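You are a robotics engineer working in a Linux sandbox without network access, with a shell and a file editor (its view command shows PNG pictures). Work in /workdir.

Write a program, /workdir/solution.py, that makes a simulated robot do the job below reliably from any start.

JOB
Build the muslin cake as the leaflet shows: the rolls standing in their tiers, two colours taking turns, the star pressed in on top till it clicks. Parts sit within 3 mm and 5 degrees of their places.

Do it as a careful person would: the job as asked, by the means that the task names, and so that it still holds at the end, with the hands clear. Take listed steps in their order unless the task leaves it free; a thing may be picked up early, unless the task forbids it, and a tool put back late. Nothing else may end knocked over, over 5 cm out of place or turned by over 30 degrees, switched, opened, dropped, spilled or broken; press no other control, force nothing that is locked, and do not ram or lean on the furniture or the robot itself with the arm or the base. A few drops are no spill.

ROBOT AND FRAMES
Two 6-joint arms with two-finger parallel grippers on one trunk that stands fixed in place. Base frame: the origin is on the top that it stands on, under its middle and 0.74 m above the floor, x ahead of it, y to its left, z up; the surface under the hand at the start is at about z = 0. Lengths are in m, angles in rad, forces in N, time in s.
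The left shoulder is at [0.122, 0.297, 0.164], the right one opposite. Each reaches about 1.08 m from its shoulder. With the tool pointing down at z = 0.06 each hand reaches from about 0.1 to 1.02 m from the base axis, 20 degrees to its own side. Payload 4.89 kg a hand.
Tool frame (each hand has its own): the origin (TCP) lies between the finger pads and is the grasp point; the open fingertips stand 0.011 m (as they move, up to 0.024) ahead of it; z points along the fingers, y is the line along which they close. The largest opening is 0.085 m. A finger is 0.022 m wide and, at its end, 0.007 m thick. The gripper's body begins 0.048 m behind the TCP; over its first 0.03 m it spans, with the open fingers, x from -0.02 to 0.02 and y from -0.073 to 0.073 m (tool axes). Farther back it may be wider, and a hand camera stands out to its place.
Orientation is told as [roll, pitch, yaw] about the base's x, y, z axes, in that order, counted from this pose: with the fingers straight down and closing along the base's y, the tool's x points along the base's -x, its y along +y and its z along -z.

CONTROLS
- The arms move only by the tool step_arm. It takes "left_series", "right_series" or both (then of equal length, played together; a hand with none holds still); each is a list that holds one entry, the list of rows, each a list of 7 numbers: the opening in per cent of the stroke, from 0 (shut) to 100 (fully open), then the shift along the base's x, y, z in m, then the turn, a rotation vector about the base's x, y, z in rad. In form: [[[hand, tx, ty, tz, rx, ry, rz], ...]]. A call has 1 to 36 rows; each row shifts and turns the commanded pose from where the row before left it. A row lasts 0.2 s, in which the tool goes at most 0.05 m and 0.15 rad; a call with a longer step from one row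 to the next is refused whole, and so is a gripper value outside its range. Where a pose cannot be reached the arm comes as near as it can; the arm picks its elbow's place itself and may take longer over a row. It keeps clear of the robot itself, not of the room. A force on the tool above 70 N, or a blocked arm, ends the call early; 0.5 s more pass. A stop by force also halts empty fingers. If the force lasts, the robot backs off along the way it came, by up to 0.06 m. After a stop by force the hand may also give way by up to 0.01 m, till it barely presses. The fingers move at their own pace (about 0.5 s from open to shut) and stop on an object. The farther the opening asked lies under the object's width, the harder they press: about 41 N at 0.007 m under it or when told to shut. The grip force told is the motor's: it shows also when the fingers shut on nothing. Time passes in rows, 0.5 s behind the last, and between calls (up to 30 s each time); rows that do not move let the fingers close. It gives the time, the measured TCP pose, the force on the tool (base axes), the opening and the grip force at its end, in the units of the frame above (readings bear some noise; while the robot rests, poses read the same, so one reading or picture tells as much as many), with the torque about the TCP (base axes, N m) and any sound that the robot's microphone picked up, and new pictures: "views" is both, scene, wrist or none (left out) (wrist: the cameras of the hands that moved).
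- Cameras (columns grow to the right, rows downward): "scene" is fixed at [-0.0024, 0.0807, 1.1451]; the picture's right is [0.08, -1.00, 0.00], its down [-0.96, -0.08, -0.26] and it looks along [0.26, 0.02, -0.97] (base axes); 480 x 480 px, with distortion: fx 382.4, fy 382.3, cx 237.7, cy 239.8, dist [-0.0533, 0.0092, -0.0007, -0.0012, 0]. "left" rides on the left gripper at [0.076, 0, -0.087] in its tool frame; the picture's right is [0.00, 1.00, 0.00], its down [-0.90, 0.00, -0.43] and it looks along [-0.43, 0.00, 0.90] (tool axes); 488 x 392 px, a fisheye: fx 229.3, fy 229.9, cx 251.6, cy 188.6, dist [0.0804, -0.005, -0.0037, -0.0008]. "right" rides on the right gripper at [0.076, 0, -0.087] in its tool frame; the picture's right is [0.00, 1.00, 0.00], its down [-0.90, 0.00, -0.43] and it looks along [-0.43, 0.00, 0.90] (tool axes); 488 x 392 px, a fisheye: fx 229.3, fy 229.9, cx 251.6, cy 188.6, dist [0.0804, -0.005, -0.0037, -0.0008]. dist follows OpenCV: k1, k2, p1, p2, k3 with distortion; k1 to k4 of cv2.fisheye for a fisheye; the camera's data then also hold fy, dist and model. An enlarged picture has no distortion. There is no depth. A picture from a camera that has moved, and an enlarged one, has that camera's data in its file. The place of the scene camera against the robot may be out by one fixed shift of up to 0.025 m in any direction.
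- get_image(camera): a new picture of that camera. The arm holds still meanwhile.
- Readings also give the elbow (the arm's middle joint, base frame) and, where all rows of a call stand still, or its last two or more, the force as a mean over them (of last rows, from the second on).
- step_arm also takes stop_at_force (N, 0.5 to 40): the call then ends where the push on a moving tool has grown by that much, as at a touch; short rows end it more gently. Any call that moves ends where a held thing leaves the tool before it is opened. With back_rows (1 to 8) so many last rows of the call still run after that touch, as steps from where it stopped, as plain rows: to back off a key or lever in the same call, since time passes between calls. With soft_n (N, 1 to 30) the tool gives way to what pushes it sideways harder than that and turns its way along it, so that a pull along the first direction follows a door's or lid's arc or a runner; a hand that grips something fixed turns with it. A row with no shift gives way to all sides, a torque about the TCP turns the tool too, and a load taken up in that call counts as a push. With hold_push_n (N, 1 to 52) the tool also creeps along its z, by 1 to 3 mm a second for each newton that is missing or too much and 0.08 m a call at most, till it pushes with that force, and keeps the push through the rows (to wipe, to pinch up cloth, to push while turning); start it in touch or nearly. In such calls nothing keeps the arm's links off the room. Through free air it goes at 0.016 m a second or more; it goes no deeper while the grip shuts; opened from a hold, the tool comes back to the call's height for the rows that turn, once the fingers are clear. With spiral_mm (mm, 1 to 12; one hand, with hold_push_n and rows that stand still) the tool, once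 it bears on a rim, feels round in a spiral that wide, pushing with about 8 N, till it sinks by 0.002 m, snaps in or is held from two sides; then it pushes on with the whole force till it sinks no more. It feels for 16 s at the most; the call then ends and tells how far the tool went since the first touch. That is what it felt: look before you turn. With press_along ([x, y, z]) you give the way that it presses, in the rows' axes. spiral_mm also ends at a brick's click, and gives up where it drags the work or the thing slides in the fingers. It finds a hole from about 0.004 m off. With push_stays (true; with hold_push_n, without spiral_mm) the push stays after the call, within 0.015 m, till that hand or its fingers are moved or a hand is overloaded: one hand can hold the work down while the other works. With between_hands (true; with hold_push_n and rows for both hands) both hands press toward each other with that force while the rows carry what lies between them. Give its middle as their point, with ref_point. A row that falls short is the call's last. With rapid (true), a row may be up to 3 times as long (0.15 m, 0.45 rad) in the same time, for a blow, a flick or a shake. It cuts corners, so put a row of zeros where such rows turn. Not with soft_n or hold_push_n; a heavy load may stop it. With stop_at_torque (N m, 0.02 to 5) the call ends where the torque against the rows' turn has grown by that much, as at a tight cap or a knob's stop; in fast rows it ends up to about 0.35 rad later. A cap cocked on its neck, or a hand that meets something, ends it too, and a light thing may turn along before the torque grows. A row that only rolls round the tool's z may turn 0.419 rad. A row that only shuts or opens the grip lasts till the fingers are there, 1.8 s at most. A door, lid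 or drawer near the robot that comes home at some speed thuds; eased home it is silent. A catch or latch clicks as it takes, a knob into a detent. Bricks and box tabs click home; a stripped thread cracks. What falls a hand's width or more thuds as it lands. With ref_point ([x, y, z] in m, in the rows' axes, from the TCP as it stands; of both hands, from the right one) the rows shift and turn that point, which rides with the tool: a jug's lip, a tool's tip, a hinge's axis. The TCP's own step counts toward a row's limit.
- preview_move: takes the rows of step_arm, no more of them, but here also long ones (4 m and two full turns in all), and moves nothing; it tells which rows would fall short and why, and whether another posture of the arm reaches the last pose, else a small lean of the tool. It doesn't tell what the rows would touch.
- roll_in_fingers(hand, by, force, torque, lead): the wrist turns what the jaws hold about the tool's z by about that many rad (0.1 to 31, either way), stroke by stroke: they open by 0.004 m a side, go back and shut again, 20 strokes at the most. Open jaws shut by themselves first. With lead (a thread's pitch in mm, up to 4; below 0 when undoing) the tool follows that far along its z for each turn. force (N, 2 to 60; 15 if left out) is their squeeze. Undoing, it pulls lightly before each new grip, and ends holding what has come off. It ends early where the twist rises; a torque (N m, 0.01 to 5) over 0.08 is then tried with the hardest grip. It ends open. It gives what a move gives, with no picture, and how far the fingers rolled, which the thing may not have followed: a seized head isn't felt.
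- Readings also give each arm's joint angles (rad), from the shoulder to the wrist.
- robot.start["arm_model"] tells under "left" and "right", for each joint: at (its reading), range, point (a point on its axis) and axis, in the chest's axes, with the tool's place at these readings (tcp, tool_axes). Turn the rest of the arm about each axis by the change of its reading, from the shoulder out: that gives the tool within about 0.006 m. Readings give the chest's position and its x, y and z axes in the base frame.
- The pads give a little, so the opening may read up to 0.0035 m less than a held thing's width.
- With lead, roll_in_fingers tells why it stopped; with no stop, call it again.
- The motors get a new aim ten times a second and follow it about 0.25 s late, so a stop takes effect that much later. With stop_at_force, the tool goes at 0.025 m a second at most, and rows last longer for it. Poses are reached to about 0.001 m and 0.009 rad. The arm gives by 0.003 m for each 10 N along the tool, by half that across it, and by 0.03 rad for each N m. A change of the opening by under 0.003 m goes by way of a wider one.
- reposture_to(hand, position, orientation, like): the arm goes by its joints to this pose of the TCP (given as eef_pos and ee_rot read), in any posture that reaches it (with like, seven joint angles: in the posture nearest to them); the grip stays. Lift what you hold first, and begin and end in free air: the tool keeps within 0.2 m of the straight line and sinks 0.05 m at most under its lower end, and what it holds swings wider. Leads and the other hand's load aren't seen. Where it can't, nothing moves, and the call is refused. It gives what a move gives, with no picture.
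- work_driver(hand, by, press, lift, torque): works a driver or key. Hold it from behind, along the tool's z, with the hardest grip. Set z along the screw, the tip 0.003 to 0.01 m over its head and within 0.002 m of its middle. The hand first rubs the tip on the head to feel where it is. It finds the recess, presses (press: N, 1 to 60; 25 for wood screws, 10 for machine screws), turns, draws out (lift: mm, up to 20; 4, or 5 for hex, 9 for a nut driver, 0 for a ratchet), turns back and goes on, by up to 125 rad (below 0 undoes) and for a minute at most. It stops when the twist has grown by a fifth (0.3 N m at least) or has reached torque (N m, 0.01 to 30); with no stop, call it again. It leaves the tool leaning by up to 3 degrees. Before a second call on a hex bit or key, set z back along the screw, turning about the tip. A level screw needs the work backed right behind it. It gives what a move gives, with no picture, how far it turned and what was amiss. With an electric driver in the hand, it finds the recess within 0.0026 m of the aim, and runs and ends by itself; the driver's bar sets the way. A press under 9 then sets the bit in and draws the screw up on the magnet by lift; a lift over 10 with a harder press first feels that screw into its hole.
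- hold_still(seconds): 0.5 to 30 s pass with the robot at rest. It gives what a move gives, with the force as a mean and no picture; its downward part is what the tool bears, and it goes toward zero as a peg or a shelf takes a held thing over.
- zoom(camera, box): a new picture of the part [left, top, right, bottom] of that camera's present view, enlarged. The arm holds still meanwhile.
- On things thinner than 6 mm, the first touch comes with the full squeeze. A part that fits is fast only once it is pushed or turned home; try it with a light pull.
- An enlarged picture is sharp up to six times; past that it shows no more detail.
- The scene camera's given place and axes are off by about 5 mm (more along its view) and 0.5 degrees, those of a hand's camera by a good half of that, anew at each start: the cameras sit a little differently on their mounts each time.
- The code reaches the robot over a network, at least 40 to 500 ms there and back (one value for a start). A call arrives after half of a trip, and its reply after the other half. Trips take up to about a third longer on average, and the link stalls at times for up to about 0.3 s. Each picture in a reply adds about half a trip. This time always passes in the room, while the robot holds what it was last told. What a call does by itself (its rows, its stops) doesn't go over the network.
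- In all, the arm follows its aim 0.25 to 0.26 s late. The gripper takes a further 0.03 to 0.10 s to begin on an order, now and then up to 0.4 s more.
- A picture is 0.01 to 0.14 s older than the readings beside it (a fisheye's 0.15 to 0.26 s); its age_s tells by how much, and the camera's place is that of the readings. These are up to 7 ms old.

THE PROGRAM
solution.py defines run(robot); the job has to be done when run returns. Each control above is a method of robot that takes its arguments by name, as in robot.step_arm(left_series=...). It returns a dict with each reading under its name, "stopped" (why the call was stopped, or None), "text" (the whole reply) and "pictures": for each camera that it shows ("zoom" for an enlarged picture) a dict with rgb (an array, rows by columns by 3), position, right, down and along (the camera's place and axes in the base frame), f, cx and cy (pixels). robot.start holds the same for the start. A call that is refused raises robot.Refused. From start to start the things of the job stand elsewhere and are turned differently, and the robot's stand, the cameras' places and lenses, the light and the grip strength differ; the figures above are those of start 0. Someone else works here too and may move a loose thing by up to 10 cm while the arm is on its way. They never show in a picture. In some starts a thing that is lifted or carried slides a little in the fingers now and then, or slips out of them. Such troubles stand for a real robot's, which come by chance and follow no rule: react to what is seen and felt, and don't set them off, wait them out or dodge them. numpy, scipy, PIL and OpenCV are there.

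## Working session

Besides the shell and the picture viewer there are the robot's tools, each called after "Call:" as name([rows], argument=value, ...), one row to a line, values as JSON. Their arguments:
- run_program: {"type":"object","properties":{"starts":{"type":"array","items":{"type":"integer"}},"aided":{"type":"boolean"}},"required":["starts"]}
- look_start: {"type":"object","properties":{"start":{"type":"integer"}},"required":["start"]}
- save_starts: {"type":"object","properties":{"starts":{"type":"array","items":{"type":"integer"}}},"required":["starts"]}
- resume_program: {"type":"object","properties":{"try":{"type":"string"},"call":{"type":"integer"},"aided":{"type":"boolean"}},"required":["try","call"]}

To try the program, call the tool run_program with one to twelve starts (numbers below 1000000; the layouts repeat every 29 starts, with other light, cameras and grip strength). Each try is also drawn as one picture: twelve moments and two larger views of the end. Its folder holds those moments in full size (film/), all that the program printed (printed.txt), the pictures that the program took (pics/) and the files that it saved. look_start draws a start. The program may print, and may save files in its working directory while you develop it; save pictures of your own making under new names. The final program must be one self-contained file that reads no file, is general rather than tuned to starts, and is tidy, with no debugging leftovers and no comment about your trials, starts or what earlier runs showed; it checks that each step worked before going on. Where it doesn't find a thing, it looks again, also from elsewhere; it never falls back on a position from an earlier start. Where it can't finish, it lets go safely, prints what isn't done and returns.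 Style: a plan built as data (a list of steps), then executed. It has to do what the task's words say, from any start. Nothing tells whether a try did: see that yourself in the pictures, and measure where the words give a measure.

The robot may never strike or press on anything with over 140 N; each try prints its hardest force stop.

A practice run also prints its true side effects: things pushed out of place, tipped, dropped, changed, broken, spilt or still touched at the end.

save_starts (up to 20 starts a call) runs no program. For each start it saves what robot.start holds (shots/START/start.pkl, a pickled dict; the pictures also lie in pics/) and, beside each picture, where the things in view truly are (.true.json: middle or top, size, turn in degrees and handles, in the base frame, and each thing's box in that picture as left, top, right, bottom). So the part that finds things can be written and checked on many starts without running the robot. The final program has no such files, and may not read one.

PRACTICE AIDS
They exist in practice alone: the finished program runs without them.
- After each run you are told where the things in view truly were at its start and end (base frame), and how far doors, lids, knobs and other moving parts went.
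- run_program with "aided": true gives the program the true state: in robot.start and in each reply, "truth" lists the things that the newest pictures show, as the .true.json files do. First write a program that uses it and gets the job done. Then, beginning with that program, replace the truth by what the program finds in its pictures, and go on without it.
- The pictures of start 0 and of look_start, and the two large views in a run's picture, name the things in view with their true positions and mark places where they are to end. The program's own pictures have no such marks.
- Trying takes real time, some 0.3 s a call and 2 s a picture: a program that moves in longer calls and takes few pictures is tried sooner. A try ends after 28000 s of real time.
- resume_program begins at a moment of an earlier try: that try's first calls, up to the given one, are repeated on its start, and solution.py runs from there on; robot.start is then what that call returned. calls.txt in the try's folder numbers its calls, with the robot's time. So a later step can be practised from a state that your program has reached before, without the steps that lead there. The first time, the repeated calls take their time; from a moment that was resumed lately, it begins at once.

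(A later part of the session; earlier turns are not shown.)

View /workdir/pics/tier041.png

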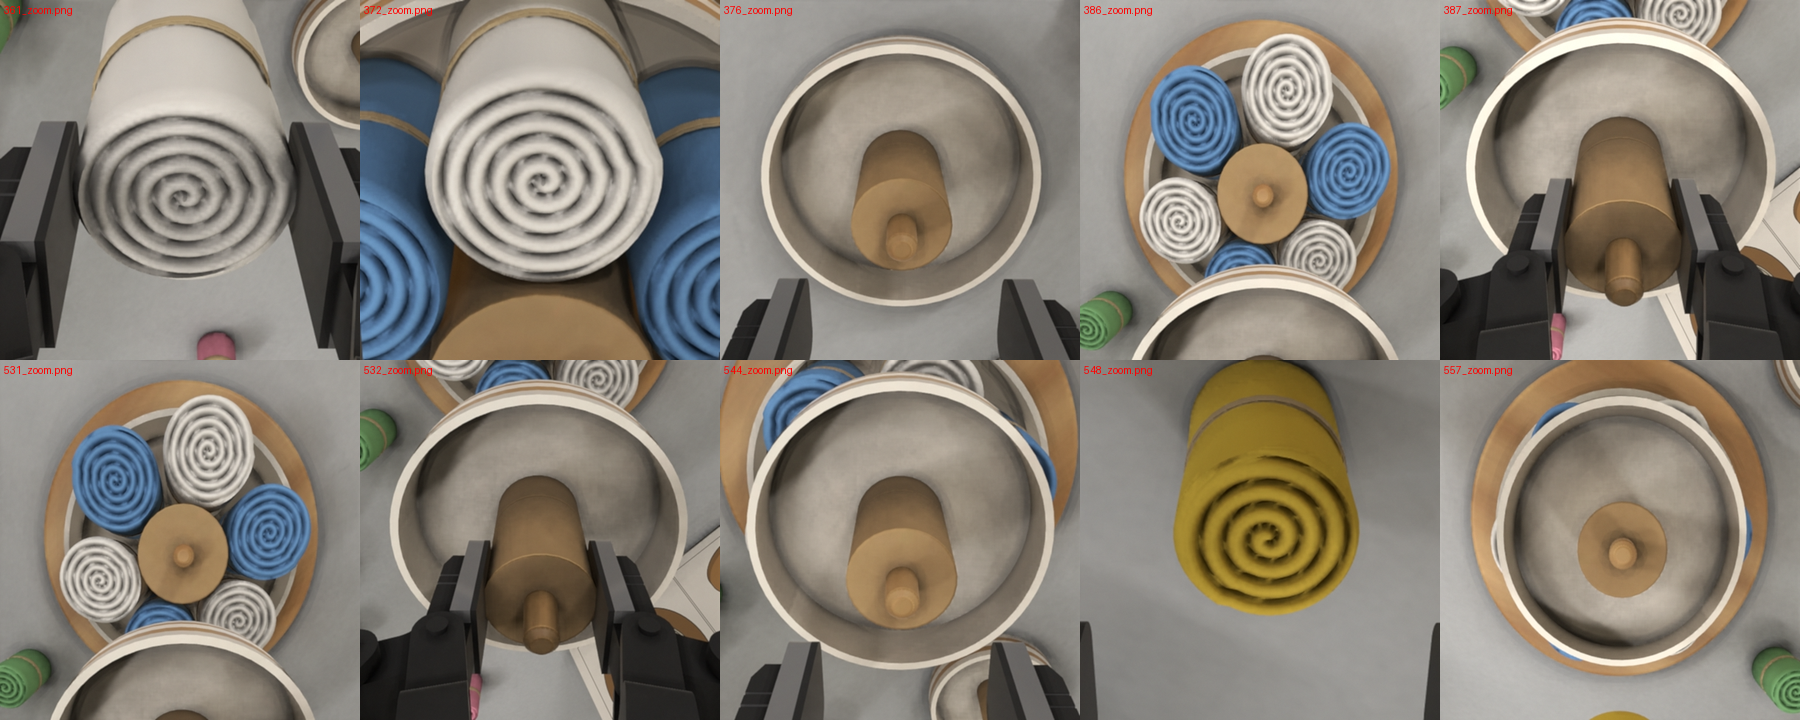

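```bash
cd /workdir && cmp solution.py runs/041_start55/solution.py && cmp solution.py runs/037_start20/solution.py && echo "identical to the tested file"; grep -nE "open\(|pickle|truth|imread|imwrite|\.save\(|np\.load|TODO|debug" solution.py; grep -n "print(" solution.py; sed -n 2103,2163p solution.py
```

```text
identical to the tested file
2112:                print(f"{step.words}: {trouble}")
2161:            print("Not done: " + "; ".join(left.words for left in plan[number:]))
2163:    print("The cake is built.")
    def attempt(self, step):
        """Does a step, with a few more tries if it meets setbacks. Tells whether it is done."""
        place, counted = None, len(self.room.loose)
        for tries in range(TRIES):
            try:
                if not (tries and self.recover(step, place, tries, counted)):
                    step.action(self, step)
                return True
            except self.troubles as trouble:
                print(f"{step.words}: {trouble}")
                place = getattr(trouble, "place", None)
        return False

    def let_go(self):
        """Sets down what is in the hands, if need be straight below, and takes them clear."""
        for arm in self.holding:
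            with suppress(*self.troubles):
                self.set_down(arm)
        with suppress(*self.troubles):
            for arm in self.holding:
                arm.feel(arm.pose.at_height(0.02))
                self.release(arm)
            self.clear_hands()


# ------------------------------------------------------------------ the plan

TRIES = 6

Tier = namedtuple("Tier", "tray roll ring count colours")
Step = namedtuple("Step", "words action shape colour tier index", defaults=(None,) * 4)

TIERS = [Tier(BOARD, MUSLIN, 0.0454, 6, ("blue", "white")),
         Tier(WIDE, CLOTH, 0.0344, 6, ("yellow", "green")),
         Tier(NARROW, SOCK, 0.0243, 5, ("pink",))]


def make_plan():
    plan = [Step("look round the arms' feet", Builder.check_feet),
            Step("find the board and the parts", Builder.find_parts),
            Step("choose where the rings begin", Builder.turn_pattern),
            Step("move the parts that the cake would cut off", Builder.gather)]
    for tier in TIERS:
        if tier.tray is not BOARD:
            plan.append(Step(f"put the {tier.tray.name} on the peg", Builder.stack_tier, tier.tray, "wood"))
        for index, colour in zip(range(tier.count), itertools.cycle(tier.colours)):
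            plan.append(Step(f"stand {tier.roll.name} {index + 1} ({colour}) in the {tier.tray.name}",
                             Builder.stand_roll, tier.roll, colour, tier, index))
    return plan + [Step("press the star in", Builder.press_star, STAR, "gold"),
                   Step("take the hands clear", Builder.clear_hands)]


def run(robot):
    plan = make_plan()
    builder = Builder(robot, plan)
    for number, step in enumerate(plan):
        if not builder.attempt(step):
            builder.let_go()
            print("Not done: " + "; ".join(left.words for left in plan[number:]))
            return
    print("The cake is built.")
```

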